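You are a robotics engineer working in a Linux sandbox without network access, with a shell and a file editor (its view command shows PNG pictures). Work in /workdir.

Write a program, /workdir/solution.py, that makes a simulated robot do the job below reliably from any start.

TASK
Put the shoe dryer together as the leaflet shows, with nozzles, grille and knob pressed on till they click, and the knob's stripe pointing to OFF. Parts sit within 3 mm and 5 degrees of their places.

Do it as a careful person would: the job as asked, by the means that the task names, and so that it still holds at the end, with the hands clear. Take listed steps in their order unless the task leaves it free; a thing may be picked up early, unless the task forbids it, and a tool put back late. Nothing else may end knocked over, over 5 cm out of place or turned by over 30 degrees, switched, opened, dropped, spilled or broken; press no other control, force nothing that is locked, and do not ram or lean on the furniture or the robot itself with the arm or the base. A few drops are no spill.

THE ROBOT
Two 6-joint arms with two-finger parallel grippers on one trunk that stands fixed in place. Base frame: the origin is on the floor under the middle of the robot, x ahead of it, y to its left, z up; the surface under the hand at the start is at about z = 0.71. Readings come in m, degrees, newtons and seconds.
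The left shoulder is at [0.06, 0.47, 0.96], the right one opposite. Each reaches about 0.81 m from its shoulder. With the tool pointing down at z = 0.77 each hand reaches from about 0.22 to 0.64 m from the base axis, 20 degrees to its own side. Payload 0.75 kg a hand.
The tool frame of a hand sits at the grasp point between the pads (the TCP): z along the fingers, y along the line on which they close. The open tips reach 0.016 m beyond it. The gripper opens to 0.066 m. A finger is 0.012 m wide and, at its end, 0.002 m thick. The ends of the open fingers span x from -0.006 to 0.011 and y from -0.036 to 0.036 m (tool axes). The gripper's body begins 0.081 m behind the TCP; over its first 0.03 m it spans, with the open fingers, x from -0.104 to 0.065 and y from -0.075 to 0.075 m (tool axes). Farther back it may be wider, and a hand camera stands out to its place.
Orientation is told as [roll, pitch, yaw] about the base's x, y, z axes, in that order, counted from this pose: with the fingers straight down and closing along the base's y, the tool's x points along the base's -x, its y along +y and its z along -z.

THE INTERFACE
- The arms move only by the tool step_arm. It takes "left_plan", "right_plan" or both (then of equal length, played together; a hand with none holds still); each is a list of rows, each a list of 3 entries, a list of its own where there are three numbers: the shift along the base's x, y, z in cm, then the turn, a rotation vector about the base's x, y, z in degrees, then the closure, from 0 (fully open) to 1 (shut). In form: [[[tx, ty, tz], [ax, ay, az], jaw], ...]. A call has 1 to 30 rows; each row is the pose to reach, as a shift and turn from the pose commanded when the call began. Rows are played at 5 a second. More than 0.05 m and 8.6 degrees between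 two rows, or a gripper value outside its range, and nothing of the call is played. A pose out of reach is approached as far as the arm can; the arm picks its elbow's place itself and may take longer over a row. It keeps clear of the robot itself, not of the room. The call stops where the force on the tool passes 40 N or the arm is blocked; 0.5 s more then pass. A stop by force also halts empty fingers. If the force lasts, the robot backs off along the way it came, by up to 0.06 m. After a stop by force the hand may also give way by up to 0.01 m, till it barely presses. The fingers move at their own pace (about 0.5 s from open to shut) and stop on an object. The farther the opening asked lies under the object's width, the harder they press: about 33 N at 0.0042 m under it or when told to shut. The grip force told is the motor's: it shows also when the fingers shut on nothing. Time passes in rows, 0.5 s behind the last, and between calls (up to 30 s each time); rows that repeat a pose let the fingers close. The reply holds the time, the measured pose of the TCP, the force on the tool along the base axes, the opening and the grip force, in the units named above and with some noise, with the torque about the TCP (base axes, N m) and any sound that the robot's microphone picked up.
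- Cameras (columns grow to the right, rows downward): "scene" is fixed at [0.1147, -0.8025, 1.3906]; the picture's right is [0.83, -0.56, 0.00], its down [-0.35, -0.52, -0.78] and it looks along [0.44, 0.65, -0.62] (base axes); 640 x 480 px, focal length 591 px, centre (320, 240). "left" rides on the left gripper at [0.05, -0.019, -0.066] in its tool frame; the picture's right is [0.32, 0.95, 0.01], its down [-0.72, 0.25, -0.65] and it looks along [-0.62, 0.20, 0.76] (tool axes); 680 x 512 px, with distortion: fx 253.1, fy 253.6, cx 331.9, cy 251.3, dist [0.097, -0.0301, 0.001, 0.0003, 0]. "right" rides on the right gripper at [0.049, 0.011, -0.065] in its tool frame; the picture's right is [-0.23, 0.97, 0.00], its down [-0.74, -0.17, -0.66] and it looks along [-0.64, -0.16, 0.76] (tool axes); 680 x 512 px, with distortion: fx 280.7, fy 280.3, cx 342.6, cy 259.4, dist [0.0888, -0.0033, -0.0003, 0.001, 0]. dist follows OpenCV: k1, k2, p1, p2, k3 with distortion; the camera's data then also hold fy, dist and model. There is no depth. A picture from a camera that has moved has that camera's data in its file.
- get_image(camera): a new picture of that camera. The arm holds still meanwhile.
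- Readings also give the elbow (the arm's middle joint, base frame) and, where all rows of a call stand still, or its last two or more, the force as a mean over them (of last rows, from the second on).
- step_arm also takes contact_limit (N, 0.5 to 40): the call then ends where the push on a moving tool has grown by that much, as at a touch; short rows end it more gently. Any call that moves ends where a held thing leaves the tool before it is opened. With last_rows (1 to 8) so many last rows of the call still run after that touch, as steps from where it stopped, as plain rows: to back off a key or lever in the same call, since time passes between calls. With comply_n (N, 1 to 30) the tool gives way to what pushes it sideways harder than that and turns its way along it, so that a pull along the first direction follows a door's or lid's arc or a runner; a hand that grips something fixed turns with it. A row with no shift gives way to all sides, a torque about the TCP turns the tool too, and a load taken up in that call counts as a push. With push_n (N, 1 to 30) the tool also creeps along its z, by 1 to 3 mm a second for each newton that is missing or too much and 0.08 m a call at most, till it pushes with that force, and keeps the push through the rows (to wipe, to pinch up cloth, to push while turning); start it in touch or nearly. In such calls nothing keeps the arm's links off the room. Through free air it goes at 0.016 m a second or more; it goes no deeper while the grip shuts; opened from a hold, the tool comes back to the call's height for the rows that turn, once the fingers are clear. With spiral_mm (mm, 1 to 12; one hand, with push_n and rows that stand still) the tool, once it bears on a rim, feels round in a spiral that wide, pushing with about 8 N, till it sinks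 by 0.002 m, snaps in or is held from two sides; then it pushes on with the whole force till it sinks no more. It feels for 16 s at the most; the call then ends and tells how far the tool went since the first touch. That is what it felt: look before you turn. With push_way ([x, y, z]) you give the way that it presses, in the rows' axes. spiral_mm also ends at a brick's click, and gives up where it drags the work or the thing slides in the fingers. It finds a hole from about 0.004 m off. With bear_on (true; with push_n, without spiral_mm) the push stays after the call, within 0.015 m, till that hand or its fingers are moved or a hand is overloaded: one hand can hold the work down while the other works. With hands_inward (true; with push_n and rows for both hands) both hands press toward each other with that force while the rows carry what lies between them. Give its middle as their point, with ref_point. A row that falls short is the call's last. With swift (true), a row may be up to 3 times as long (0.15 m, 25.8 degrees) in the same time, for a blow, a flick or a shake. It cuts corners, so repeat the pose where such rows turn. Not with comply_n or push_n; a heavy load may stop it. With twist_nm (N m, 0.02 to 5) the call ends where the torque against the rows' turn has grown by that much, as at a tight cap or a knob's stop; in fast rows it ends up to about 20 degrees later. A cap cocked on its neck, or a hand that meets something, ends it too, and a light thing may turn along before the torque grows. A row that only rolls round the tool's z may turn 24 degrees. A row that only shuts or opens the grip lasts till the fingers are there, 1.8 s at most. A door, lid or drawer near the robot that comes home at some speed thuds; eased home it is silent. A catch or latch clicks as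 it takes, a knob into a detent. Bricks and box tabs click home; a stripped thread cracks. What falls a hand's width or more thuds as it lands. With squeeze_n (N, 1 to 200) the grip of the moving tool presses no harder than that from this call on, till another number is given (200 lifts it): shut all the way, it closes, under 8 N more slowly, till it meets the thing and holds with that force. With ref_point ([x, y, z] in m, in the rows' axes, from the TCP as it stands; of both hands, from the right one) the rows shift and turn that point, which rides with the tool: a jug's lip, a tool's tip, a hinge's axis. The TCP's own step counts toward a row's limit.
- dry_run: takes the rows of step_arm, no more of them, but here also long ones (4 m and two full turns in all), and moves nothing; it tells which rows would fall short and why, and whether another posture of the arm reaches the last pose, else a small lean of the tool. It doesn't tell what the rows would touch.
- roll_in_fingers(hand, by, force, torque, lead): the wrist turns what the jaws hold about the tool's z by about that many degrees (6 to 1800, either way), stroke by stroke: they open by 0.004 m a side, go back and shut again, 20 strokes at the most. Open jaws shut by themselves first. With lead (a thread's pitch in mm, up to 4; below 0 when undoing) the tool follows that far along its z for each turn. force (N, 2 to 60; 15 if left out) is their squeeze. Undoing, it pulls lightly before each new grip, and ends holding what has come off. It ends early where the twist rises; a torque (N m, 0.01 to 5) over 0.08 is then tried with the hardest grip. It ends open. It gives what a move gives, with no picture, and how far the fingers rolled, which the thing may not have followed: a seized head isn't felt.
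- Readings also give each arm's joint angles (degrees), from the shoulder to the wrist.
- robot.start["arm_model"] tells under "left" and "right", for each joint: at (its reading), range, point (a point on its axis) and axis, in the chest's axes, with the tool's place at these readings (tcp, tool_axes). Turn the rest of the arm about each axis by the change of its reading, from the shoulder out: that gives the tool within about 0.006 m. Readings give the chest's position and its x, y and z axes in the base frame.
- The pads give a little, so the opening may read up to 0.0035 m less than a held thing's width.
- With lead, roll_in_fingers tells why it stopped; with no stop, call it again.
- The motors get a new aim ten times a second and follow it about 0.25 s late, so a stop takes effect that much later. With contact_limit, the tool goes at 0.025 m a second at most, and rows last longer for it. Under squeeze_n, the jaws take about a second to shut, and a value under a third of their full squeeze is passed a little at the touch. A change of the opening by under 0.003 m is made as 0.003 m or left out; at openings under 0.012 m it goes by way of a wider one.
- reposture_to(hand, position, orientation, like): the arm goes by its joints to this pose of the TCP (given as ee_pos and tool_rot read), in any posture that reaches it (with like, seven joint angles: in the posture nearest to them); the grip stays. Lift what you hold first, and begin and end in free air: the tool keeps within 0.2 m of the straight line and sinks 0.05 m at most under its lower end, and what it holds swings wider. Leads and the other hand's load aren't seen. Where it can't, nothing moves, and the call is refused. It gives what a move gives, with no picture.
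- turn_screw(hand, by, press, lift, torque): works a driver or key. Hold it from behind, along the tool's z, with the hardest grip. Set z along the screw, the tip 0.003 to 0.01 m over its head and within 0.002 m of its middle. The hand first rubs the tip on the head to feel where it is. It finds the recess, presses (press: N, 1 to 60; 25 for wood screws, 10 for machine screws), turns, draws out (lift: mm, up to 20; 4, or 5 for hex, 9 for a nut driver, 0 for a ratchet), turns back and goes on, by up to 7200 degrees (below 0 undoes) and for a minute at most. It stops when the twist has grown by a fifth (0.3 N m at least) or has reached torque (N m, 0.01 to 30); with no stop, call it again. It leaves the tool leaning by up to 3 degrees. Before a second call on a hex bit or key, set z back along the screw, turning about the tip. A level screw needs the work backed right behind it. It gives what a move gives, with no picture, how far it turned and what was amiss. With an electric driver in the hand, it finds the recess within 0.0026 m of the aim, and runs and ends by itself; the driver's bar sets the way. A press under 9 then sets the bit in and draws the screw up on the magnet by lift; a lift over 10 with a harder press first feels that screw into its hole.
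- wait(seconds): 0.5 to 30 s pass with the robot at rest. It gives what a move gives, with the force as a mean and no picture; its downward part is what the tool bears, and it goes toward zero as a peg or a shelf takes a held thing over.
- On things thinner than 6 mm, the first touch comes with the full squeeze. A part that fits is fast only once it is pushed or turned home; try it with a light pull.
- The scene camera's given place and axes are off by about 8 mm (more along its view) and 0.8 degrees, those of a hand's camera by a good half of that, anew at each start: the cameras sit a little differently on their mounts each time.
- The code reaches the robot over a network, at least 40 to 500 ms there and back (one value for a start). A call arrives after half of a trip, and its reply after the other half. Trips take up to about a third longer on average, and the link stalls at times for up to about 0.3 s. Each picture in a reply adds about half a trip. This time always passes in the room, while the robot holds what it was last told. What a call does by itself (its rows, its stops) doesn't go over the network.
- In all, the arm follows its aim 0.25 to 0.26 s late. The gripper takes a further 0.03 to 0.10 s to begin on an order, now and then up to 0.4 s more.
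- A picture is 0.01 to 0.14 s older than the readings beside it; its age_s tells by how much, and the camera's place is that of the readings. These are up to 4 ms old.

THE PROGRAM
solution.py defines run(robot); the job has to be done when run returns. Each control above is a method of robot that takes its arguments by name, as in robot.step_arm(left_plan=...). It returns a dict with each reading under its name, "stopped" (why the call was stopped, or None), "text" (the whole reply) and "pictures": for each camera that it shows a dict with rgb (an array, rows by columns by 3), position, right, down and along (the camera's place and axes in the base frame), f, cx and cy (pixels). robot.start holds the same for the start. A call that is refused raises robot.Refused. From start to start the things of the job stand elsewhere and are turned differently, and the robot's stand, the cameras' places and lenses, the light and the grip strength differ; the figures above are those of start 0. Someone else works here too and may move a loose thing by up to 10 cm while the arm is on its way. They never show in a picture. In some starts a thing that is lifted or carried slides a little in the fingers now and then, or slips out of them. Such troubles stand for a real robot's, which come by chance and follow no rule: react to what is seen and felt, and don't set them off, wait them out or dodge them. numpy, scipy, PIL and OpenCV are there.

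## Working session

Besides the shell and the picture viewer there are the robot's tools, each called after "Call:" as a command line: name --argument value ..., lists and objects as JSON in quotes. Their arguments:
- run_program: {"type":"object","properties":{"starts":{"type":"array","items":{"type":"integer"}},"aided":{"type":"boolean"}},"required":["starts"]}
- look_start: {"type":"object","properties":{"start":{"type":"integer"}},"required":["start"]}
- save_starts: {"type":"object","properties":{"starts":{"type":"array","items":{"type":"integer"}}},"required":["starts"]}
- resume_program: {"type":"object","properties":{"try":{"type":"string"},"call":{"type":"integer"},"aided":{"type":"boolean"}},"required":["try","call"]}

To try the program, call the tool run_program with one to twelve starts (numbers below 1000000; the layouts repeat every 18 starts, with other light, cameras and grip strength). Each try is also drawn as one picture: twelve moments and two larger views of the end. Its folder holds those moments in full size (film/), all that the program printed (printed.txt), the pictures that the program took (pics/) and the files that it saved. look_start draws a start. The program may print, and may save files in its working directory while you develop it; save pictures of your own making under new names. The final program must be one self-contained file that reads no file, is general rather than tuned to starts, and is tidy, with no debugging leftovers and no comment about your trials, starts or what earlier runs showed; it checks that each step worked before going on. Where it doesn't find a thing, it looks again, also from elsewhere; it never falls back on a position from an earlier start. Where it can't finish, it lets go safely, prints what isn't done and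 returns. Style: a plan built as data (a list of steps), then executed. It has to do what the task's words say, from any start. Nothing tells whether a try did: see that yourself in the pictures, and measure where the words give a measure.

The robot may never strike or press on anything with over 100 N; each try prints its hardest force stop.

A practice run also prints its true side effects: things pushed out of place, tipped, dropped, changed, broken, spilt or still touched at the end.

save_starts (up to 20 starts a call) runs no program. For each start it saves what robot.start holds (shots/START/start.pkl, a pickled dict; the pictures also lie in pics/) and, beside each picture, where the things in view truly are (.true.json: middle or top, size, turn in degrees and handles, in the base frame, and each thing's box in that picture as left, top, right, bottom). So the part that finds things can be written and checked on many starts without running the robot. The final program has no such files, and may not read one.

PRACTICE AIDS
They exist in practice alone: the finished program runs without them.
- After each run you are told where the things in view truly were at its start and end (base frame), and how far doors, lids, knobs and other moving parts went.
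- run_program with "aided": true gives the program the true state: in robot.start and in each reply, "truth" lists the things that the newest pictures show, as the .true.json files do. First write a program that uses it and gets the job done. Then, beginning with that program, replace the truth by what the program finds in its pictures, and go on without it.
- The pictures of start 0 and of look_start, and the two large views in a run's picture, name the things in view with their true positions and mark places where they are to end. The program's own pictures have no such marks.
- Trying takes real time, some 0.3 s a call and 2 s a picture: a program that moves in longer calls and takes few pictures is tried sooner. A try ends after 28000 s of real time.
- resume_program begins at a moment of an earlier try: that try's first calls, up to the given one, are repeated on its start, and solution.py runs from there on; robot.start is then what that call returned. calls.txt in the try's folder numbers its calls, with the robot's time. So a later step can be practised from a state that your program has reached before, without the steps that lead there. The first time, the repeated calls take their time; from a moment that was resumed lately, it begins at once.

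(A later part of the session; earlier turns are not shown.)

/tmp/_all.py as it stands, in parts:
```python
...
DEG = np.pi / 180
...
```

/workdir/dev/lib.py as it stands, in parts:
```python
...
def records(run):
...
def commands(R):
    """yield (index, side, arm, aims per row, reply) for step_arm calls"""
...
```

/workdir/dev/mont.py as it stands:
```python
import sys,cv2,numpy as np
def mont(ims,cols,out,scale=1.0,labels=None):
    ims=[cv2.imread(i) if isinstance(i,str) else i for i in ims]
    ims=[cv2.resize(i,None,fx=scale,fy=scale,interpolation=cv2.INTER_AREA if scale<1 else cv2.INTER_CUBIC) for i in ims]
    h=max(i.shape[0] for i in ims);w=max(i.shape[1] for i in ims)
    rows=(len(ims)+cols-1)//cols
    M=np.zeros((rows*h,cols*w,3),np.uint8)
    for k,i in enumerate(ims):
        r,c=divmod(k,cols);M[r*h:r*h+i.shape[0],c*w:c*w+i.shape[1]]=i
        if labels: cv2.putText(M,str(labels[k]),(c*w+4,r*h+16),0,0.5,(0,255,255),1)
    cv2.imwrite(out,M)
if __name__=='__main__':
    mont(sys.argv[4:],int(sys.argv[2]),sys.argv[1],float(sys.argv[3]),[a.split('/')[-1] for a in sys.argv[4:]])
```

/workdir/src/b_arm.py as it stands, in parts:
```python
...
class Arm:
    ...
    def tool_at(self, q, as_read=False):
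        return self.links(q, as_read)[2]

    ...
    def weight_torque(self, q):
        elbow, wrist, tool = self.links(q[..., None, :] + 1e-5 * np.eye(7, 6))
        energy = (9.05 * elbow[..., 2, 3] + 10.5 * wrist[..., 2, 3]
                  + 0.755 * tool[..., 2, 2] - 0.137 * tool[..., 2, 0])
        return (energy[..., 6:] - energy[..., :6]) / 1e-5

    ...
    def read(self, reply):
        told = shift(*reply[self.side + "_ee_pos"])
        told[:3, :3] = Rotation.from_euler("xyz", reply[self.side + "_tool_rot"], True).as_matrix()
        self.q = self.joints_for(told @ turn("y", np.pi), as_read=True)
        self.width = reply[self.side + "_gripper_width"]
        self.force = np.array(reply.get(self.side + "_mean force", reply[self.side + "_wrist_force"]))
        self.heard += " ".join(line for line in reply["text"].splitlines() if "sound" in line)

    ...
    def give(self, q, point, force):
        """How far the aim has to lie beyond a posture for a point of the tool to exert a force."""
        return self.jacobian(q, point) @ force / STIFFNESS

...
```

```bash
cd /workdir && grep -v route runs/010_start17/log.txt | cut -c1-190 | head -130
```

```text
73 base 0.18 0.75 [ 0.47 -0.02  0.77] 1.00
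73 ==== cartridge right lean 10.00 cost 0.18 seat
76 seen [ 0.08  0.03 -0.32] 1.19 0.61 67
78 seen [ 0.23  0.03 -0.54] 0.28 0.64 147
79 settle [0.51 1.41 0.50] 0.32 [ 0.04 -0.05 -0.06  0.15 -0.17  0.05]
80 settle [ 0.00 -1.88 -0.48] 0.22 [-0.19 -0.07  0.28  0.00 -0.14 -0.42]
81 settle [0.80 0.53 0.61] 0.21 [-0.02  0.09 -0.34  0.01  0.30 -0.21]
83 closed 14.20 14.87 [-0.14  0.29  0.07] 33.00 []
85 inhand [ 1.52 -0.04 20.62] [-0.30 -0.04  0.62] [ 0.02 -0.05  0.29] 0.53 50 14.20
88 inhand [ 1.13 -0.20 21.05] [-0.39 -0.16  0.43] [-0.22  1.08 -0.33] 0.52 50 14.20
88 basefit [ 0.11 -0.27 -0.04] 0.79 208
89 settle [1.51 0.18 1.72] 0.38 [-0.16 -0.18  0.04  0.16 -0.17 -0.32]
90 settle [ 0.96 -1.02  0.91] 0.08 [-0.12 -0.05 -0.10 -0.07  0.20 -0.08]
91 settle [-1.25  0.29 -0.71] 0.15 [ 0.14 -0.06  0.24 -0.06 -0.15  0.01]
92 settle [ 0.24 -1.45 -0.51] 0.25 [-0.14 -0.01  0.11  0.05  0.09  0.01]
93 settle [1.46 1.77 0.74] 0.47 [ 0.04  0.07 -0.25 -0.06 -0.27 -0.03]
94 settle [-1.00 -1.02 -0.54] 0.44 [-0.10 -0.05  0.21  0.26  0.11  0.06]
95 down [ 0.65 -0.07  6.86] [ 0.12 -0.48  0.12] F [-0.70 -2.60  8.90] w 14.20 []
96 press 4 [ 0.76 -0.44  4.17] [ 0.02 -0.49  0.23] F [-4.25 -5.13 10.85] w 14.20 []
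97 press 8 [ 0.63 -0.42  3.28] [ 0.04 -0.59  0.22] F [-1.90 -3.18 13.00] w 14.20 []
98 relax [ 0.56 -0.44  3.37] [ 0.02 -0.49  0.23] F [-3.00 -3.00  6.10] w 14.20 []
99 inhand [ 1.14 -0.22 21.54] [ 0.01 -0.02  0.49] [-0.15  0.31 -0.14] 0.36 40 14.20
100 open [-0.67 -1.10 -1.17] [-0.32 -0.25  0.18] F [-2.15 -2.50  2.89] w 26.10 []
108 RESULT cartridge [0.55 0.77 5.56] [-2.68 -0.51  0.90] 0.59
108 ==== filter left lean 5.00 cost 0.03 seat
111 seen [-0.30 -0.20 -0.53] 0.84 0.57 86
113 seen [ 0.23 -0.04 -0.32] 0.68 0.56 191
114 settle [1.05 0.19 0.53] 0.24 [-0.04 -0.01 -0.13 -0.11  0.04  0.26]
116 closed 38.60 40.29 [-0.50  0.08  0.34] 32.70 []
118 inhand [ 3.50  0.07 19.51] [-1.12  0.07  0.81] [ 0.28  2.90 -0.04] 0.42 103 38.60
121 inhand [ 4.09  0.15 18.80] [ 0.59  0.09 -0.71] [ 0.17 -3.73 -0.01] 0.53 100 38.60
121 basefit [-0.26 -0.19  0.17] 0.72 184
122 settle [0.30 0.68 1.10] 0.13 [-0.06 -0.14  0.05 -0.02  0.12 -0.18]
123 settle [ 1.27 -0.55  0.79] 0.39 [-0.05 -0.03 -0.09 -0.03 -0.15  0.23]
124 settle [-1.80  2.43 -2.30] 0.43 [ 0.00 -0.11  0.67 -0.06 -0.13  0.10]
125 settle [0.18 0.52 0.10] 0.18 [-0.04  0.04 -0.10 -0.03  0.19 -0.15]
126 down [-0.25 -0.22  3.28] [ 0.04 -0.01  0.37] F [ 1.40 -1.70  2.80] w 38.60 []
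127 press 4 [-0.50  0.05 -0.13] [-0.04 -0.07  0.37] F [ 2.99 -3.55  3.55] w 38.60 []
128 press 8 [-0.69  0.25 -0.73] [-0.04 -0.07  0.37] F [ 7.10 -6.69 10.14] w 38.60 []
129 relax [-0.79  0.34 -0.73] [-0.04 -0.07  0.47] F [-0.10  0.30  1.70] w 38.60 []
130 inhand [ 4.15 -0.04 18.57] [ 0.05 -0.19 -0.23] [-0.03 -0.38 -0.00] 0.56 70 38.60
131 open [-1.02  0.58 -0.73] [ 0.03 -0.01  0.47] F [-1.21  1.74  1.19] w 50.50 []
138 RESULT filter [-0.70  0.42 -0.81] [-0.19 -0.93 -3.46] 0.62
138 ==== knob right lean 0.00 cost 0.11 seat
142 seen [ 0.60 -0.39 -0.24] 5.15 0.38 82
144 seen [-0.96  0.67 -2.03] 6.09 0.37 182
145 settle [0.55 2.28 1.01] 0.43 [ 0.24 -0.06 -0.18 -0.38 -0.08  0.63]
146 settle [-1.20 -0.34 -0.63] 0.13 [ 0.09  0.02  0.16  0.08 -0.10  0.13]
147 settle [1.24 0.65 0.79] 0.13 [-0.06  0.04 -0.34 -0.03  0.36 -0.15]
148 settle [0.50 1.03 0.28] 0.31 [-0.02 -0.01 -0.08  0.13 -0.14  0.07]
150 closed 29.30 30.85 [-0.86  0.16  0.13] 33.20 []
152 inhand [ 2.32 -0.18 13.41] [-0.51 -0.18 -0.75] [ 0.09 -0.16  1.61] 0.46 89 29.30
156 inhand [ 4.15  0.05 12.11] [ 1.82  0.23 -1.29] [  0.31 -10.63   0.01] 0.50 92 29.30
156 basefit [ 0.08 -0.27 -0.07] 0.79 89
157 settle [-0.13 -0.34  0.18] 0.17 [-0.06 -0.04  0.06  0.09  0.04 -0.21]
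158 down [-0.14 -0.13  2.38] [ 0.15 -0.11  0.07] F [ 0.60 -0.50  5.70] w 29.30 []
159 press 4 [-0.11 -0.04  2.28] [ 0.22 -0.21  0.46] F [ 0.47 -0.79 11.81] w 29.30 []
160 press 8 [0.08 0.04 1.89] [ 0.10 -0.40  0.38] F [ 3.05  1.95 19.57] w 29.30 []
161 press 12 [-0.52  0.01 -0.31] [ 0.01 -0.38  0.31] F [-2.74 -2.41 17.57] w 29.30 ['heard: snap']
162 press 16 [-0.62  0.11 -0.31] [ 0.01 -0.38  0.31] F [-1.61 -2.32 22.06] w 29.30 []
163 press 20 [-0.72  0.12 -0.41] [ 0.01 -0.38  0.22] F [-2.55 -3.26 25.66] w 29.30 []
164 press 25 [-0.72  0.15 -0.52] [ 0.11 -0.40  0.20] F [-1.24 -1.68 31.04] w 29.30 []
165 press 30 [-0.58  0.08 -1.61] [ 0.19 -0.51  0.29] F [ 0.55 -1.72 35.33] w 29.30 []
166 relax [-1.03  0.07 -1.52] [-0.04 -0.07  0.23] F [-1.00 -1.00  4.10] w 29.30 []
167 inhand [ 3.79  0.11 10.99] [-0.35  0.06 -1.12] [-0.04 -4.01  1.84] 0.56 68 29.30
168 open [-1.13 -0.17 -2.01] [-0.14 -0.05  0.25] F [-1.57 -1.34  2.67] w 41.20 []
175 RESULT knob [-0.15 -0.17  0.78] [-2.23  1.93  1.87] 0.65
175 ==== grille left lean 0.00 cost 0.05 seat
178 seen [ 0.04 -0.35 -0.38] 0.69 0.65 283
180 seen [-0.02  0.01  0.01] 0.57 0.65 626
181 settle [ 1.56 -1.48  0.20] 0.33 [-0.07  0.07 -0.22  0.12 -0.18 -0.19]
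182 settle [0.27 0.18 0.69] 0.25 [ 0.06 -0.16  0.12 -0.33 -0.10  0.41]
184 closed 54.80 56.07 [ 0.22 -0.02 -0.10] 33.10 []
186 inhand [ 2.41  0.00 13.64] [ 0.02  0.00 -0.25] [-0.56  0.50  0.00] 0.55 391 54.80
189 inhand [ 2.67 -0.01 13.65] [ 0.27 -0.01  0.00] [ 0.20 -0.34 -0.03] 0.62 392 54.80
189 basefit [-0.17  0.04 -0.04] 0.75 137
190 settle [ 3.10 -3.48  3.27] 1.27 [-0.03 -0.33 -0.00  0.06 -0.93 -0.09]
191 settle [ 0.45  1.13 -2.40] 0.40 [ 0.03  0.25  0.00 -0.36 -0.05  0.11]
192 settle [-0.81 -0.10  1.19] 0.23 [-0.02 -0.18  0.11  0.24  0.10 -0.12]
193 settle [ 1.99 -1.61 -1.61] 0.31 [-0.02  0.48 -0.61 -0.08 -0.16  0.08]
194 settle [-1.51  0.39 -0.20] 0.50 [-0.03  0.02  0.01  0.32  0.29 -0.35]
195 settle [ 0.88  0.53 -0.51] 0.41 [ 0.02  0.06 -0.02 -0.32 -0.06  0.38]
196 down [-1.02  0.53  1.48] [ 0.07  0.31 -0.23] F [-5.40  6.60  6.00] w 54.80 []
197 press 4 [-0.23 -0.58  1.07] [-0.18  0.11 -0.23] F [ 2.00 -1.55 14.36] w 54.80 []
198 press 8 [-0.30  0.06  0.07] [-0.09  0.06 -0.23] F [ 2.40 -2.68 16.62] w 54.80 ['heard: snap']
199 press 12 [-0.33  0.02  0.07] [-0.18  0.11 -0.23] F [-3.55  3.93 16.73] w 54.80 []
200 press 16 [-0.19 -0.00 -0.03] [-0.23  0.03 -0.23] F [ 6.90 -6.90 23.16] w 54.80 []
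201 press 20 [-0.34  0.08 -0.64] [-0.28 -0.06 -0.33] F [ 1.46 -1.41 24.16] w 54.80 []
202 press 25 [-0.44  0.08 -0.74] [-0.28 -0.06 -0.33] F [ 2.86 -2.21 25.06] w 54.80 []
203 press 30 [-0.67  0.29 -2.24] [-0.26 -0.20 -0.33] F [ 1.74 -0.46 25.99] w 54.80 []
204 relax [-0.82  0.29 -2.33] [-0.04  0.14 -0.33] F [-7.20  7.30  1.50] w 54.80 []
205 inhand [ 2.38  0.09 11.23] [-0.29  0.10 -2.42] [-0.05 -0.48 -0.02] 0.63 396 54.80
206 open [-1.04  0.25 -2.33] [-0.12  0.19 -0.33] F [-4.99  5.70 -0.44] w 65.80 []
213 RESULT grille [-0.11  0.36  0.09] [-0.45 -0.15 -1.64] 0.71
213 ==== drip cup left lean 25.00 cost 0.82 seat
215 seen [-0.18 -0.44 -0.25] 0.43 0.81 204
217 seen [0.00 0.11 0.32] 0.60 0.81 455
218 settle [ 1.88 -0.64 -0.54] 0.38 [ 0.01  0.10 -0.21 -0.01 -0.20  0.24]
219 settle [ 2.30 -0.67  0.76] 0.49 [-0.08 -0.21 -0.13  0.09 -0.13 -0.01]
220 settle [ 0.12  0.38 -1.13] 0.13 [-0.06  0.25 -0.07 -0.06 -0.13 -0.14]
222 closed 50.50 53.86 [ 0.74 -0.55  0.14] 32.50 []
224 inhand [ 1.12 -0.13 13.07] [ 0.22 -0.13 -0.12] [ 0.42 -0.17  0.16] 0.65 264 50.50
228 inhand [ 1.79 -0.53 12.93] [ 0.66 -0.40 -0.15] [-0.51 -0.32 -0.24] 0.75 265 50.50
228 basefit [-0.05 -0.27  0.24] 0.76 233
229 settle [-1.57  0.09 -4.50] 0.58 [ 0.02  0.51 -0.20  0.21  0.26 -0.30]
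230 settle [-0.88  1.01 -1.47] 0.27 [ 0.06 -0.10  0.40 -0.26 -0.18  0.14]
231 settle [-0.25  0.36 -1.66] 0.18 [-0.02  0.18 -0.06  0.01  0.08 -0.06]
232 settle [ 0.13  1.52 -1.96] 0.46 [-0.02  0.01  0.29 -0.29 -0.20  0.44]
233 settle [ 0.64 -0.22  0.39] 0.18 [-0.02 -0.02  0.00  0.03 -0.16 -0.05]
234 down [-0.01 -0.09  1.45] [-0.14 -0.05 -0.02] F [-0.30  1.00  4.90] w 50.20 []
235 press 4 [ 0.01 -0.08  1.36] [-0.11 -0.14 -0.08] F [-4.96  4.63  9.49] w 50.20 []
236 press 8 [-0.04  0.03  1.16] [-0.02 -0.40 -0.45] F [ 3.43 -2.56 15.37] w 50.20 []
237 relax [ 0.75 -0.47  1.20] [-0.36 -0.32 -0.24] F [ 0.90 -1.10  4.80] w 50.20 []
238 inhand [ 1.49 -0.18 12.66] [-0.29  0.35 -0.27] [ 0.08  0.98 -0.02] 0.71 189 50.20
239 open [ 0.99 -0.09  0.98] [-0.12 -0.43 -0.25] F [-3.25  2.96  0.33] w 62.30 []
247 RESULT drip cup [ 0.09 -0.04  0.70] [-0.20  0.36 -0.17] 0.82
247 ==== drip cup right lean 20.00 cost 0.40 seat
250 seen [ 0.39 -0.21  0.29] 0.60 0.76 215
252 seen [-0.13 -0.04 -0.09] 0.28 0.70 465
253 settle [1.34 0.76 1.04] 0.24 [ 0.09 -0.00 -0.27 -0.26  0.05  0.20]
254 settle [ 1.64 -0.44  0.95] 0.21 [-0.06 -0.01 -0.23 -0.23  0.04  0.12]
255 settle [-0.71 -0.46 -0.78] 0.13 [ 0.00  0.01  0.16 -0.05 -0.12 -0.09]
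257 closed 50.20 53.86 [-0.78  0.75  0.19] 33.10 []
259 inhand [ 3.39 -0.04 13.15] [ 0.07 -0.04 -0.39] [-0.33 -0.20  0.15] 0.56 230 50.20
262 inhand [ 3.52  0.17 13.40] [0.13 0.20 0.25] [ 0.04  0.68 -0.13] 0.56 229 50.20
262 basefit [-0.06  0.07 -0.08] 0.75 143
263 settle [-1.77 -2.48 -3.56] 0.91 [-0.05  0.29 -0.06 -0.11  0.67 -0.02]
264 settle [-1.28  0.49 -1.34] 0.26 [ 0.10  0.13 -0.02  0.06  0.10 -0.08]
265 settle [ 0.80 -0.70  0.12] 0.29 [-0.09 -0.09  0.18 -0.02 -0.23  0.16]
266 settle [-0.91  1.49  1.08] 0.26 [ 0.14 -0.09 -0.03  0.07  0.01 -0.12]
```

View /workdir/runs/010_start17/film.png

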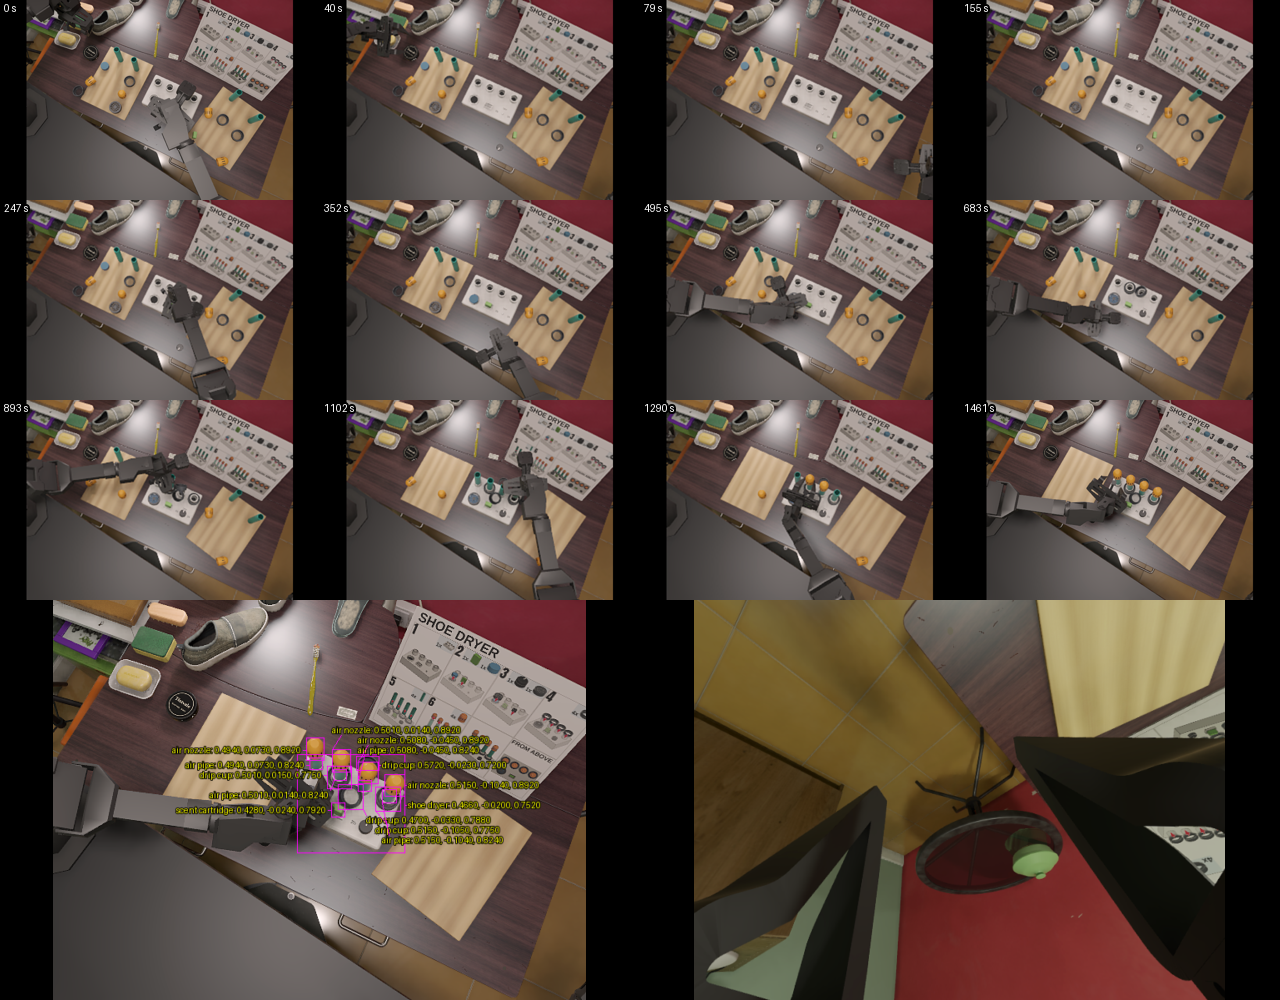

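```bash
cd /workdir && awk '$1>=267' runs/010_start17/log.txt | grep -v -E "route|settle|basefit|seen|relax|open|press (4|20|25)" | cut -c1-170 | head -120
```

```text
269 down [ 2.32  4.64 25.90] [ 0.98 -1.46  0.87] F [-10.30  -8.00  25.50] w 50.20 []
271 press 8 [ 2.20  5.91 25.50] [ 1.07 -1.82  1.68] F [-5.02 -3.07 30.71] w 50.20 []
273 inhand [ 4.33 -0.12 13.26] [ 0.80 -0.29 -0.14] [ 0.07  8.53 -0.10] 0.60 212 50.20
274 SETBACK the right arm stopped: out of reach ["right hand out of reach, approached as far as the arm can: row 1 (row 1: the arm can't take that pose from this posture;
276 ==== drip cup left lean 0.00 cost 2.38 relay
286 closed 52.50 53.86 [-0.49 -0.36  0.10] 33.20 []
288 inhand [ 3.32 -0.14 13.87] [-0.07 -0.14 -0.18] [ 0.36  0.15 -0.01] 0.65 305 52.50
291 inhand [ 3.04  0.05 14.24] [-0.28  0.19  0.37] [ 0.25  0.49 -0.05] 0.56 304 52.50
296 down [-0.44  0.09 -0.31] [-0.01  0.06  0.00] F [-2.90  6.90  3.40] w 52.50 []
298 press 8 [ 0.14 -1.45 -0.32] [-0.35 -0.14 -0.00] F [-0.45  0.83  7.98] w 52.50 []
300 inhand [ 3.19  0.29 14.66] [0.15 0.24 0.42] [0.35 0.16 0.01] 0.54 307 52.50
308 RESULT drip cup [ 0.72 -1.80 -1.01] [ 0.39  0.01 -3.61] 0.73
308 ==== drip cup right lean 20.00 cost 0.45 seat
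317 closed 52.50 53.86 [-0.30 -0.16  0.10] 32.60 []
319 inhand [ 2.33  0.04 14.03] [-0.52  0.04 -0.11] [ 0.33  0.47 -0.13] 0.56 232 52.50
322 inhand [ 2.54  0.29 13.69] [ 0.21  0.25 -0.34] [-0.33  0.34  0.14] 0.58 231 52.50
329 down [ 8.41 10.39 32.01] [ 2.53 -2.88  0.52] F [-3.60 -2.90 18.10] w 50.80 []
331 press 8 [ 8.86 11.00 30.73] [ 2.74 -3.13  0.76] F [12.73 10.95 23.17] w 50.80 []
333 inhand [ 1.17  0.31 13.08] [-1.37  0.02 -0.61] [ 0.40 13.32 -0.39] 0.24 153 50.80
342 RESULT drip cup [-2.34  6.17 -5.81] [ 4.53 -4.79  3.55] 0.26
342 ==== drip cup right lean 10.00 cost 0.10 seat
350 closed 52.50 53.86 [ 1.66  0.83 -0.18] 32.60 []
352 inhand [ 2.84  0.01 14.49] [ 1.38  0.01 -0.41] [-0.28 -0.10  0.08] 0.66 258 52.50
355 inhand [ 3.26  0.09 13.93] [ 0.42  0.09 -0.56] [-0.07  0.79 -0.04] 0.60 257 52.50
362 down [-0.66 -0.95  1.31] [-0.03 -0.03  0.13] F [1.40 2.40 5.30] w 52.50 []
364 press 8 [-0.80 -1.22  0.90] [ 0.03  0.05 -0.15] F [-3.26 -2.12 12.12] w 52.50 []
366 inhand [ 2.75  0.15 13.54] [-0.51  0.06 -0.39] [-0.12  6.28 -0.01] 0.38 146 52.50
374 RESULT drip cup [-0.04 -0.04  0.39] [-0.08 -0.23 -0.07] 0.75
374 ==== pipe left lean 25.00 cost 0.36 seat
383 closed 25.80 26.73 [ 0.33  0.04 -0.04] 33.40 []
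385 inhand [17.72 -0.16 44.30] [-0.32 -0.16 -0.82] [ 0.07 -0.33 -0.04] 0.54 119 25.80
388 inhand [18.77 -0.25 43.91] [ 1.04 -0.09 -0.39] [-0.21 -0.56  0.10] 0.71 119 25.80
395 down [-0.52  0.35  1.62] [ 0.14  0.13 -0.05] F [ 0.10 -0.20  4.30] w 25.80 []
397 press 8 [-1.18  1.02  1.51] [ 0.34 -0.06 -0.13] F [-0.25 -0.37 15.42] w 25.80 []
399 inhand [18.75 -0.12 43.94] [-0.02  0.13  0.03] [ 0.10  0.88 -0.04] 0.65 84 25.80
407 RESULT pipe [-0.36  0.29  0.59] [ 0.12 -0.37  1.38] 0.59
407 ==== pipe right lean 20.00 cost 0.22 seat
415 closed 25.50 26.73 [-0.43 -0.15  0.16] 32.80 []
417 inhand [16.62 -0.24 45.21] [-0.22 -0.24 -0.05] [ 0.32 -0.35 -0.10] 0.69 114 25.50
420 inhand [19.18  0.76 44.98] [ 2.56  1.00 -0.23] [-0.49  2.31  0.20] 0.59 116 25.50
427 down [ 0.64  1.28 -0.08] [ 0.16 -0.22 -0.00] F [ 2.90  3.40 10.50] w 25.50 []
429 press 8 [-0.41  0.31 -0.17] [-0.03 -0.12 -0.04] F [ 5.27  4.77 16.30] w 25.50 []
431 inhand [18.40  0.22 43.71] [-0.78 -0.53 -1.28] [-0.14  0.45  0.06] 0.55 79 25.50
440 RESULT pipe [-0.32 -0.14  1.01] [ 0.04 -0.27  1.43] 0.75
440 ==== pipe left lean 15.00 cost 0.10 seat
448 closed 25.80 26.73 [-0.24  0.19  0.06] 32.80 []
450 inhand [10.99 -0.27 45.44] [-0.73 -0.27 -0.16] [ 0.18 -0.10 -0.03] 0.26 106 25.80
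453 inhand [11.97 -0.18 45.20] [ 0.98  0.09 -0.24] [ 0.03 -0.06 -0.01] 0.57 107 25.80
458 down [-0.20 -0.02  1.47] [-0.09 -0.06 -0.06] F [-2.70  3.20  5.20] w 25.80 []
460 press 8 [-0.16 -0.15  1.27] [-0.16 -0.13 -0.06] F [ 2.79 -2.26 14.74] w 25.80 []
462 inhand [11.56 -0.13 43.09] [-0.41  0.05 -2.10] [-0.61 -1.42  0.14] 0.56 77 25.80
471 RESULT pipe [ 0.27  0.08 -0.10] [-0.08 -0.58 -2.52] 0.52
471 ==== pipe right lean 15.00 cost 0.10 seat
479 closed 25.50 26.73 [-0.29  0.12  0.15] 32.70 []
481 inhand [12.55 -0.42 46.25] [-0.33 -0.42 -0.38] [ 0.83 -0.07 -0.21] 0.62 106 25.50
484 inhand [12.45 -0.39 46.15] [-0.10  0.02 -0.10] [ 0.02  0.05 -0.00] 0.44 108 25.50
486 down [-0.07 -0.22  1.35] [-0.06 -0.07  0.20] F [2.20 2.40 5.30] w 25.50 []
488 press 8 [-0.19 -0.40  1.03] [ 0.01 -0.01  0.22] F [-0.89 -0.59 16.12] w 25.50 []
490 inhand [11.99 -0.42 46.32] [-0.46 -0.02  0.17] [-0.04 -0.50  0.01] 0.52 76 25.50
499 RESULT pipe [0.11 0.21 0.74] [ 0.03 -0.40  1.01] 0.62
499 ==== nozzle left lean 55.00 cost 3.15 seat
508 closed 35.10 36.58 [ 0.07  0.82 -0.12] 32.90 []
510 inhand [ 6.64 -0.05  7.18] [ 0.67 -0.05 -0.50] [-0.20 -0.39 -0.32] 0.50 94 35.10
514 inhand [ 6.18 -0.08  6.65] [-0.46 -0.03 -0.53] [-0.09  0.14 -0.13] 0.48 93 35.10
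517 down [ 1.77 -1.59 10.27] [-0.37 -0.80 -0.13] F [ 0.60 -1.70  8.00] w 35.10 []
519 press 8 [ 1.18 -0.30  6.24] [-0.07 -0.76 -0.32] F [ 0.58 -2.66 16.05] w 35.10 []
520 press 12 [-0.31  0.41  5.43] [-0.13 -0.75 -0.10] F [ 1.48 -3.96 17.82] w 35.10 []
521 press 16 [-1.00  1.38  2.33] [ 0.05 -0.17 -0.11] F [-0.11  1.65 19.73] w 35.10 ['heard: snap']
524 press 30 [-2.17  2.40  1.12] [ 0.16 -0.20  0.45] F [  6.31 -11.76  33.29] w 35.10 []
526 inhand [ 7.33 -0.07  6.12] [ 1.15  0.01 -0.52] [-0.14  0.27 -0.26] 0.45 95 35.10
535 RESULT nozzle [-0.52  0.13  2.05] [-0.20 -0.17  0.50] 0.60
535 ==== nozzle right lean 75.00 cost 1.98 seat
543 closed 34.80 36.58 [-1.09 -0.36 -0.28] 32.30 []
545 inhand [ 7.15  0.04 10.04] [-0.34  0.04  0.45] [ 0.05 -0.26  0.21] 0.46 100 34.80
549 inhand [ 7.11 -0.36  9.97] [-0.04 -0.40 -0.07] [-0.00  0.15 -0.04] 0.59 101 34.80
553 down [0.03 0.86 8.84] [ 0.71 -0.43  0.22] F [-1.60 -3.10  7.00] w 34.80 []
555 press 8 [-0.32  2.31  4.97] [ 0.36 -0.39  0.56] F [ 0.67  1.06 12.74] w 34.80 []
556 press 12 [-0.36  2.38  0.80] [0.18 0.10 0.86] F [ 1.11  0.67 15.49] w 34.80 ['heard: snap']
557 press 16 [0.54 2.52 0.73] [-0.11  0.34  1.18] F [ 2.34  3.41 21.35] w 34.80 []
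560 press 30 [ 0.31  4.34 -0.12] [-0.17  0.67  2.06] F [ 4.87  4.75 36.69] w 35.10 []
562 inhand [ 7.91 -0.46  9.51] [ 0.80 -0.10 -0.46] [-0.25  0.27 -0.91] 0.59 102 35.10
570 RESULT nozzle [-0.40  0.24  1.69] [-0.24 -0.09 -3.28] 0.59
570 ==== nozzle right lean 45.00 cost 1.09 seat
578 closed 35.10 36.58 [-0.18 -0.15  0.38] 33.30 []
580 inhand [ 0.48 -0.13  7.65] [-0.41 -0.13 -0.05] [ 0.02 -0.50 -0.01] 0.68 90 35.10
584 inhand [ 0.64 -0.20  7.55] [ 0.16 -0.07 -0.10] [ 0.04 -0.43 -0.03] 0.48 91 35.10
586 down [ 2.28  3.04 14.45] [ 1.20 -0.95 -0.13] F [ 0.20 -0.60 11.80] w 35.10 []
588 press 8 [-0.19  1.07  4.70] [ 0.64 -0.21 -0.17] F [ 2.48 -0.51 15.15] w 35.10 []
589 press 12 [-0.98 -0.46  1.87] [ 0.27  0.01 -0.03] F [ 2.40  0.18 16.07] w 35.10 ['heard: snap']
590 press 16 [-0.77 -0.51  1.66] [ 0.35 -0.07  0.10] F [ 5.20  1.97 21.34] w 35.10 []
593 press 30 [-1.17 -0.97  0.57] [ 0.26 -0.05  0.00] F [ 7.04  2.80 34.81] w 35.10 []
595 inhand [ 0.25 -0.38  7.12] [-0.39 -0.19 -0.43] [ 0.02 -0.53 -0.02] 0.54 92 35.10
603 RESULT nozzle [-0.88  0.28  1.57] [ 0.24 -0.37 -1.22] 0.51
603 ==== nozzle left lean 15.00 cost 0.22 seat
615 closed 34.80 36.58 [-0.10  0.89 -0.08] 32.80 []
617 inhand [ 0.55 -0.24  8.32] [-0.15 -0.24  1.07] [ 0.12  0.71 -0.02] 0.64 100 34.80
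620 inhand [1.01 0.19 8.00] [ 0.45  0.43 -0.32] [-0.16 -0.09  0.06] 0.64 101 34.80
623 down [ 2.19 -1.30  7.00] [-0.47 -0.58  0.00] F [ 0.80  0.10 10.00] w 34.80 []
625 press 8 [-0.29  0.48  3.27] [-0.13 -0.21  0.01] F [ 4.89 -3.62 16.91] w 34.80 []
626 press 12 [-1.35  1.15  1.56] [ 0.00 -0.07  0.01] F [ 0.20 -0.19 15.55] w 34.80 ['heard: snap']
627 press 16 [-2.17  1.96  0.55] [0.20 0.16 0.01] F [ 3.56 -3.12 19.47] w 34.80 []
630 press 30 [-4.88  5.48 -1.49] [ 1.17  0.77 -0.31] F [10.14 -8.64 33.56] w 34.80 []
632 inhand [-0.72  0.12  5.96] [-1.72 -0.06 -2.04] [ 0.37  0.06 -0.10] 0.63 93 34.80
640 RESULT nozzle [-0.44 -0.02  1.90] [ 0.08 -0.36  0.06] 0.55
```

```bash
cd /workdir && for s in 1 9; do grep -E "====|RESULT|SETBACK|heard|REFUSED" runs/010_start$s/log.txt | cut -c1-170; done
```

```text
71 ==== cartridge right lean 15.00 cost 0.34 seat
102 RESULT cartridge [0.19 0.35 5.09] [-0.14 -0.26  0.00] 0.41
102 ==== filter left lean 5.00 cost 0.04 seat
130 RESULT filter [-1.04  0.70 -0.62] [-1.19  0.58 -2.35] 0.54
130 ==== knob right lean 5.00 cost 0.13 seat
153 press 20 [ 0.71 -0.87 -1.79] [ 0.05 -0.26 -0.13] F [ 5.45  4.51 18.32] w 28.90 ['heard: snap']
165 RESULT knob [-0.34  0.02  0.62] [-1.43  1.60 -2.63] 0.53
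165 ==== grille left lean 0.00 cost 0.01 seat
185 press 16 [ 0.28 -0.21  0.28] [-0.33 -0.33  0.39] F [ 3.97 -3.41 19.62] w 54.10 ['heard: snap']
198 RESULT grille [-0.16 -0.01  0.02] [-0.30  0.21  1.42] 0.70
198 ==== drip cup right lean 25.00 cost 0.56 seat
227 RESULT drip cup [-1.29 -1.31  0.78] [-0.39  0.34  0.80] 0.73
227 ==== drip cup left lean 20.00 cost 0.47 seat
256 RESULT drip cup [-0.44 -0.68  0.58] [0.16 0.36 0.19] 0.74
256 ==== drip cup right lean 10.00 cost 0.37 seat
287 RESULT drip cup [ 2.56 -0.79 -9.51] [-13.69   6.80   6.99] 0.24
287 ==== drip cup left lean 10.00 cost 0.13 seat
317 RESULT drip cup [-0.44 -0.09  0.83] [ 0.14  0.30 -0.76] 0.75
317 ==== pipe right lean 25.00 cost 0.32 seat
350 RESULT pipe [0.16 0.43 0.51] [ 0.45 -0.51  0.67] 0.58
350 ==== pipe left lean 25.00 cost 0.31 seat
381 RESULT pipe [-0.28 -0.26  0.74] [-0.04 -0.41 -1.05] 0.65
381 ==== pipe right lean 15.00 cost 0.11 seat
405 open [ 0.38  1.32 -0.29] [ 0.39 -0.20  0.12] F [0.44 0.76 4.85] w 37.10 ['heard: thud']
413 RESULT pipe [-1.04  0.77 -0.60] [-1.77 -2.24  0.25] 0.04
413 ==== pipe left lean 15.00 cost 0.10 seat
443 RESULT pipe [-0.31 -0.05  0.94] [-0.03 -0.23  0.18] 0.63
443 ==== nozzle right lean 45.00 cost 1.95 seat
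473 press 16 [-4.08 -2.99  0.82] [-0.01  1.07  0.58] F [ 5.38  3.38 21.17] w 34.80 ['heard: snap']
486 RESULT nozzle [-0.78 -0.47  1.76] [ 0.52 -0.51 -0.77] 0.58
486 ==== nozzle right lean 60.00 cost 1.65 seat
509 press 12 [ 1.13 -0.18  1.59] [ 0.44  0.14 -0.57] F [ 3.89  1.64 18.69] w 34.50 ['heard: snap']
525 RESULT nozzle [-0.75 -0.52  1.29] [ 0.01 -0.17  0.29] 0.51
525 ==== nozzle left lean 5.00 cost 2.21 relay
554 RESULT nozzle [ 0.98 -1.30  0.45] [ 0.16 -0.02 -0.91] 0.62
554 ==== nozzle left lean 50.00 cost 1.16 seat
574 press 12 [ 0.38 -0.87  1.55] [-0.40 -0.10  0.50] F [-2.14  0.93 16.76] w 34.50 ['heard: snap']
589 RESULT nozzle [-0.77  0.19  1.25] [ 0.19 -0.20 -1.74] 0.56
589 ==== nozzle right lean 15.00 cost 0.20 seat
621 RESULT nozzle [ 1.95 -1.83  0.22] [-2.19  2.92 -0.34] 0.02
74 ==== cartridge right lean 40.00 cost 1.05 seat
106 RESULT cartridge [0.38 1.07 3.88] [-3.61  0.16 -1.07] 0.28
106 ==== filter left lean 5.00 cost 0.02 seat
133 RESULT filter [-0.90  0.48 -0.61] [-1.78  1.43  1.52] 0.67
133 ==== knob right lean 15.00 cost 0.40 seat
155 press 16 [0.03 0.77 0.05] [ 0.41 -0.07  0.03] F [ 4.52  5.16 17.14] w 29.80 ['heard: snap']
168 RESULT knob [0.12 0.08 0.01] [-3.81 -3.03 -3.96] 0.49
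168 ==== grille left lean 5.00 cost 0.03 seat
189 press 16 [ 0.17  0.37 -0.62] [-0.25 -0.15  0.14] F [ 1.33 -1.87 18.53] w 53.30 ['heard: snap']
202 RESULT grille [-0.06  0.00  0.04] [-0.18  0.21  0.80] 0.70
202 ==== drip cup right lean 35.00 cost 1.68 seat
233 RESULT drip cup [0.32 0.29 0.24] [ 0.01 -0.55  1.01] 0.65
233 ==== drip cup right lean 25.00 cost 0.59 seat
257 SETBACK the right arm stopped: out of reach ["right hand out of reach, approached as far as the arm can: row 1 (row 1: the arm can't take that pose from this posture;
259 ==== drip cup left lean 0.00 cost 2.68 relay
287 RESULT drip cup [ 0.05 -0.71 -1.00] [ 0.15 -0.15 -2.16] 0.73
287 ==== drip cup right lean 25.00 cost 0.57 seat
319 RESULT drip cup [  6.77   6.51 -10.61] [ 1.97 -0.15  3.27] 0.11
319 ==== drip cup left lean 10.00 cost 0.35 seat
348 RESULT drip cup [-0.38  0.21  0.36] [ 0.01  0.43 -0.74] 0.66
348 ==== pipe right lean 35.00 cost 0.82 seat
381 RESULT pipe [0.11 0.31 0.98] [ 0.30 -0.30 -0.02] 0.58
381 ==== pipe right lean 25.00 cost 0.38 seat
418 RESULT pipe [0.30 0.25 1.11] [ 0.48 -1.04  1.08] 0.50
418 ==== pipe left lean 15.00 cost 0.11 seat
449 RESULT pipe [-0.30  0.16  0.52] [-0.03 -0.21  0.82] 0.59
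449 ==== pipe left lean 5.00 cost 0.01 seat
476 RESULT pipe [0.23 0.21 0.30] [-0.04 -0.32  1.62] 0.69
476 ==== nozzle left lean 70.00 cost 2.09 seat
506 press 16 [ 1.76 -2.23  2.34] [-0.27 -0.21 -1.01] F [ 2.59 -4.09 23.74] w 35.40 ['heard: snap']
521 RESULT nozzle [-0.23 -0.05  1.34] [ 0.54 -0.23  3.02] 0.58
521 ==== nozzle right lean 55.00 cost 1.46 seat
544 press 16 [-0.45 -1.13  3.36] [ 0.08 -0.51 -0.26] F [ 2.84  4.56 20.71] w 35.40 ['heard: snap']
557 RESULT nozzle [-0.12  0.33  1.74] [ 0.16 -0.06  5.15] 0.43
557 ==== nozzle right lean 30.00 cost 0.57 seat
582 press 16 [-4.23 -3.63  1.89] [-0.48  0.78 -0.23] F [ 5.28  4.59 20.14] w 35.60 ['heard: snap']
585 SETBACK the right arm stopped: stopped in row 6 (right hand): the held thing left the tool; the commanded pose is now the measured one ['stopped in row 6 (right hand)
587 ==== nozzle left lean 0.00 cost 2.94 relay
624 RESULT nozzle [ 1.72  0.70 -0.16] [ 0.10 -0.29  2.16] 0.60
624 ==== nozzle right lean 35.00 cost 0.95 seat
651 press 30 [-5.90 -4.75 10.63] [-0.10  0.54  0.87] F [ 4.69  2.31 34.16] w 35.20 ['heard: thud']
661 RESULT nozzle [-0.26  0.10  1.59] [ 0.22 -0.28 -1.18] 0.71
```

```bash
cd /workdir
cat > dev/t_k.py <<'E'
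from lib import *
for run in sys.argv[1:]:
    R=records(run);D={'left':[],'right':[]};Fr={'left':[],'right':[]}
    log=open(f'runs/{run}/log.txt').read().splitlines()
    press={int(l.split()[0]) for l in log if l.split()[1] in('press','down','relax')}
    settle={int(l.split()[0]) for l in log if l.split()[1]=='settle'}
    for i,h,a,aims,r in commands(R):
        T=a.tool_at(a.q+1e-5*np.eye(7,6),True)
        J=np.array([np.r_[T[k,:3,3]-T[6,:3,3],Rotation.from_matrix(T[k,:3,:3]@T[6,:3,:3].T).as_rotvec()] for k in range(6)])/1e-5
        tau=J@np.r_[r[h+'_wrist_force'],r[h+'_moment']]
        if i in press: D[h].append(np.r_[a.q-aims[-1],tau])
        if i in settle: Fr[h].append(np.r_[a.q-aims[-1],a.q-a.before,a.weight_torque(a.q)])
    for h in D:
        d=np.array(D[h]);print(run,h,'K',np.array([np.polyfit(d[:,k],d[:,6+k],1)[0] for k in range(6)]))
        f=np.array(Fr[h]);o=[]
        for k in range(6):
            m=np.abs(f[:,6+k])>.15*DEG;w=np.sign(f[m,6+k]);y=f[m,k]/DEG;G=f[m,12+k]
            A=np.c_[np.ones(m.sum()),-w]
            if k in(1,): A=np.c_[A,G-7,-w*(G-7)]
            if k in(3,4,5): A=np.c_[A,G]
            c=np.linalg.lstsq(A,y,rcond=None)[0];o.append('%s sd%.2f'%(c,(y-A@c).std()))
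        print('   ',' | '.join(o))
E
python dev/t_k.py 010_start17 010_start1 010_start9; grep -A0 -h SETBACK runs/010_start9/log.txt | cut -c1-600; grep -h route runs/010_*/log.txt | awk '{print $NF}' | sort | uniq -c; grep -h route runs/010_*/log.txt | grep "24) " | head -20
```

```text
010_start17 left K [ 160.87  227.37  358.70   72.48  107.91    6.02]
    [-0.02  0.10] sd0.06 | [ 1.50  1.16  0.21  0.10] sd0.16 | [ 0.21  0.29] sd0.27 | [-0.05  0.08  0.84] sd0.13 | [ 0.02  0.17  0.36] sd0.24 | [ 0.02  0.10  2.57] sd0.17
010_start17 right K [ 114.31  257.64  327.68   86.87  116.00   12.39]
    [ 0.01  0.13] sd0.09 | [ 1.48  1.28 -0.00 -0.10] sd0.66 | [ 0.32  0.39] sd0.23 | [ 0.10  0.06  0.96] sd0.20 | [ 0.03  0.17  0.21] sd0.24 | [-0.05  0.16 -9.87] sd0.25
010_start1 left K [ 119.33  223.82  353.33   78.30   77.81    2.34]
    [ 0.02  0.15] sd0.07 | [ 1.39  1.13  0.23  0.16] sd0.12 | [ 0.27  0.33] sd0.23 | [-0.11  0.11  0.36] sd0.21 | [ 0.24  0.09  0.01] sd0.24 | [ 0.09  0.12  2.82] sd0.23
010_start1 right K [ 184.01  231.30  352.35   69.87  120.36    5.26]
    [-0.00  0.19] sd0.12 | [ 1.53  1.18  0.14  0.02] sd0.11 | [ 0.42  0.31] sd0.23 | [-0.01  0.06  0.81] sd0.24 | [ 0.03  0.06  0.06] sd0.20 | [ 0.02  0.10  5.27] sd0.25
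010_start9 left K [  19.81  242.26  266.97   89.74   89.11   12.07]
    [-0.05  0.05] sd0.14 | [ 1.37  1.14  0.22  0.13] sd0.19 | [ 0.23  0.38] sd0.28 | [-0.03  0.10  0.53] sd0.16 | [ 0.38 -0.08 -0.28] sd0.38 | [ 0.02  0.07 -5.72] sd0.23
010_start9 right K [ 204.46  205.93  331.26   71.26  113.55    6.08]
    [ 0.00  0.10] sd0.08 | [ 1.00  0.71  0.12  0.10] sd0.98 | [ 0.37  0.30] sd0.40 | [ 0.07  0.01  0.77] sd0.29 | [-0.00  0.09  0.11] sd0.36 | [ -0.03   0.03 -27.00] sd0.31
257 SETBACK the right arm stopped: out of reach ["right hand out of reach, approached as far as the arm can: row 1 (row 1: the arm can't take that pose from this posture; short by 0.0 m and 4.0 degrees)"]
--
585 SETBACK the right arm stopped: stopped in row 6 (right hand): the held thing left the tool; the commanded pose is now the measured one ['stopped in row 6 (right hand): the held thing left the tool; the commanded pose is now the measured one']
    147 0)
     46 1)
      1 10)
      1 14)
      3 18)
     22 2)
     24 3)
      3 4)
      3 5)
     11 6)
      1 7)
      1 8)
      2 9)
237 route (np.float64(0.000705582234689188), 24) (np.float64(0.0005222134740820936), 9)
288 route (np.float64(0.001112878251810969), 24) (np.float64(0.001112878251810969), 18)
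212 route (np.float64(0.006867002761000017), 24) (np.float64(0.006738835060725163), 9)
269 route (np.float64(0.0007570119342861642), 24) (np.float64(0.0007570119342861642), 18)
657 route (np.float64(0.001097051094380767), 24) (np.float64(0.0006417949321891256), 14)
```

```bash
cd /workdir && cat > /tmp/k2.py <<'E'
import sys;sys.path.insert(0,'dev')
from lib import *
R=records('010_start17')
for i,h,a,aims,r in commands(R):
    if 553<=i<=561 or 623<=i<=631 or 158<=i<=166:
        T=a.tool_at(a.q+1e-5*np.eye(7,6),True)
        J=np.array([np.r_[T[k,:3,3]-T[6,:3,3],Rotation.from_matrix(T[k,:3,:3]@T[6,:3,:3].T).as_rotvec()] for k in range(6)])/1e-5
        tau=J@np.r_[r[h+'_wrist_force'],r[h+'_moment']]
        print(i,(a.q-aims[-1])/DEG,tau,r[h+'_moment'])
print([k for k in R[556][2] if not k.startswith(('left_','right_'))],R[556][2]['heard'])
E
python /tmp/k2.py
```

```text
158 [-0.15 -0.20  0.22  0.13  0.25  0.06] [-0.34 -2.85 -1.31  0.04  0.31 -0.04] [-0.11, 0.14, 0.07]
159 [-0.14 -0.69  0.04  0.16  0.31 -0.30] [ 0.03 -5.94 -2.78  0.33  0.53 -0.01] [-0.21, 0.17, 0.07]
160 [-0.09 -1.15 -0.17  0.06  0.34 -0.10] [ -0.88 -10.71  -5.78   0.29   0.09  -0.01] [-0.23, 0.11, 0.07]
161 [-0.05 -1.45 -0.27  0.11  0.26  0.01] [-0.49 -9.24 -3.92  0.33  0.89 -0.02] [0.02, -0.08, 0.01]
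162 [-0.05 -1.91 -0.52  0.21  0.43  0.02] [ -0.03 -10.77  -4.50   0.52   1.16  -0.05] [-0.05, -0.06, 0.06]
163 [-0.07 -2.39 -0.71  0.31  0.54  0.11] [ -0.21 -12.93  -5.34   0.61   1.39  -0.01] [-0.01, -0.12, 0.0]
164 [-0.12 -3.01 -0.90  0.50  0.62  0.05] [ -0.45 -15.94  -7.30   0.89   1.18   0.00] [-0.03, 0.1, 0.01]
165 [-0.15 -3.58 -1.01  0.60  0.51 -0.09] [ -0.42 -18.12  -8.01   0.99   1.52  -0.02] [0.04, 0.01, 0.01]
166 [-0.02  0.19  0.25  0.01 -0.02  0.04] [-0.02 -2.02 -0.71  0.20  0.29 -0.02] [0.15, -0.01, -0.01]
553 [-0.05 -0.41  0.34 -0.17 -0.29  0.14] [-0.50 -4.12 -1.73 -0.60  0.98  0.03] [0.05, 0.09, 0.11]
554 [-0.06 -0.49 -0.28 -0.73  0.49 -0.08] [-0.81 -5.94 -2.75 -1.09  1.58 -0.03] [-0.03, -0.15, -0.03]
555 [-0.05 -1.00 -0.62 -1.24  0.87  0.13] [-0.04 -8.04 -4.75 -1.76  1.39 -0.00] [-0.05, -0.13, -0.2]
556 [-0.19 -1.34 -0.89 -1.59  1.00  0.13] [ -0.59 -10.22  -6.00  -2.35   1.89  -0.06] [-0.07, -0.31, -0.12]
557 [-0.38 -1.97 -1.29 -1.87  1.16 -0.40] [  0.37 -13.93  -8.66  -3.32   2.07  -0.13] [-0.19, -0.31, -0.28]
558 [-0.45 -2.54 -1.53 -2.58  1.59 -0.39] [ -1.29 -16.81  -9.74  -3.76   3.08  -0.12] [-0.09, -0.41, -0.04]
559 [-0.59 -3.35 -1.84 -3.20  1.88 -0.31] [  0.04 -20.71 -12.98  -4.95   3.15  -0.15] [-0.17, -0.62, -0.29]
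560 [-0.60 -4.06 -2.30 -3.67  2.51 -0.32] [ -0.65 -23.88 -15.02  -5.50   3.65  -0.05] [-0.11, -0.53, -0.39]
561 [ 0.04  0.34  0.35  0.02 -0.34  0.53] [-1.39 -1.37  0.53  0.28  1.11  0.16] [0.23, -0.02, 0.21]
623 [-0.10  0.01 -0.80  0.12  0.48 -0.02] [-0.37 -5.69 -3.41 -0.09 -0.43  0.01] [0.17, 0.16, 0.01]
624 [-0.08 -0.53 -0.62  0.11 -0.37  0.02] [  0.15 -10.18  -7.62   0.05  -2.28  -0.01] [0.1, 0.01, 0.01]
625 [-0.10 -1.13 -0.67  0.12 -0.43  0.02] [ -0.51 -10.53  -7.80  -0.04  -2.29   0.01] [-0.01, 0.05, 0.0]
626 [-0.09 -1.68 -0.65  0.12 -0.90  0.04] [-0.16 -9.52 -5.50 -0.04 -0.94 -0.02] [-0.2, -0.29, 0.0]
627 [-0.11 -2.15 -0.94  0.12 -1.06  0.04] [  0.15 -12.19  -8.43   0.09  -2.28  -0.02] [-0.15, -0.21, -0.01]
628 [-0.14 -2.66 -1.30 -0.12 -1.20 -0.15] [ -0.05 -16.39 -11.34  -0.14  -3.05  -0.10] [-0.09, -0.37, -0.05]
629 [-0.16 -3.29 -1.70 -0.04 -1.07 -0.46] [ -0.46 -16.58 -10.41  -0.31  -2.17  -0.09] [-0.08, -0.46, -0.02]
630 [-0.15 -3.91 -2.03 -0.10 -1.33 -0.22] [  0.26 -19.56 -14.46   0.06  -4.29  -0.09] [-0.08, -0.23, -0.07]
631 [-0.15  0.31  0.19  0.07  0.19 -0.24] [ 0.06 -1.25 -0.80 -0.08  0.05 -0.01] [0.35, 0.22, 0.01]
['stopped', 'text', 'time_s', "right joints allow a turn about the tool's z of", 'chest position', 'chest axes', 'heard', 'truth', 'pictures'] snap
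```

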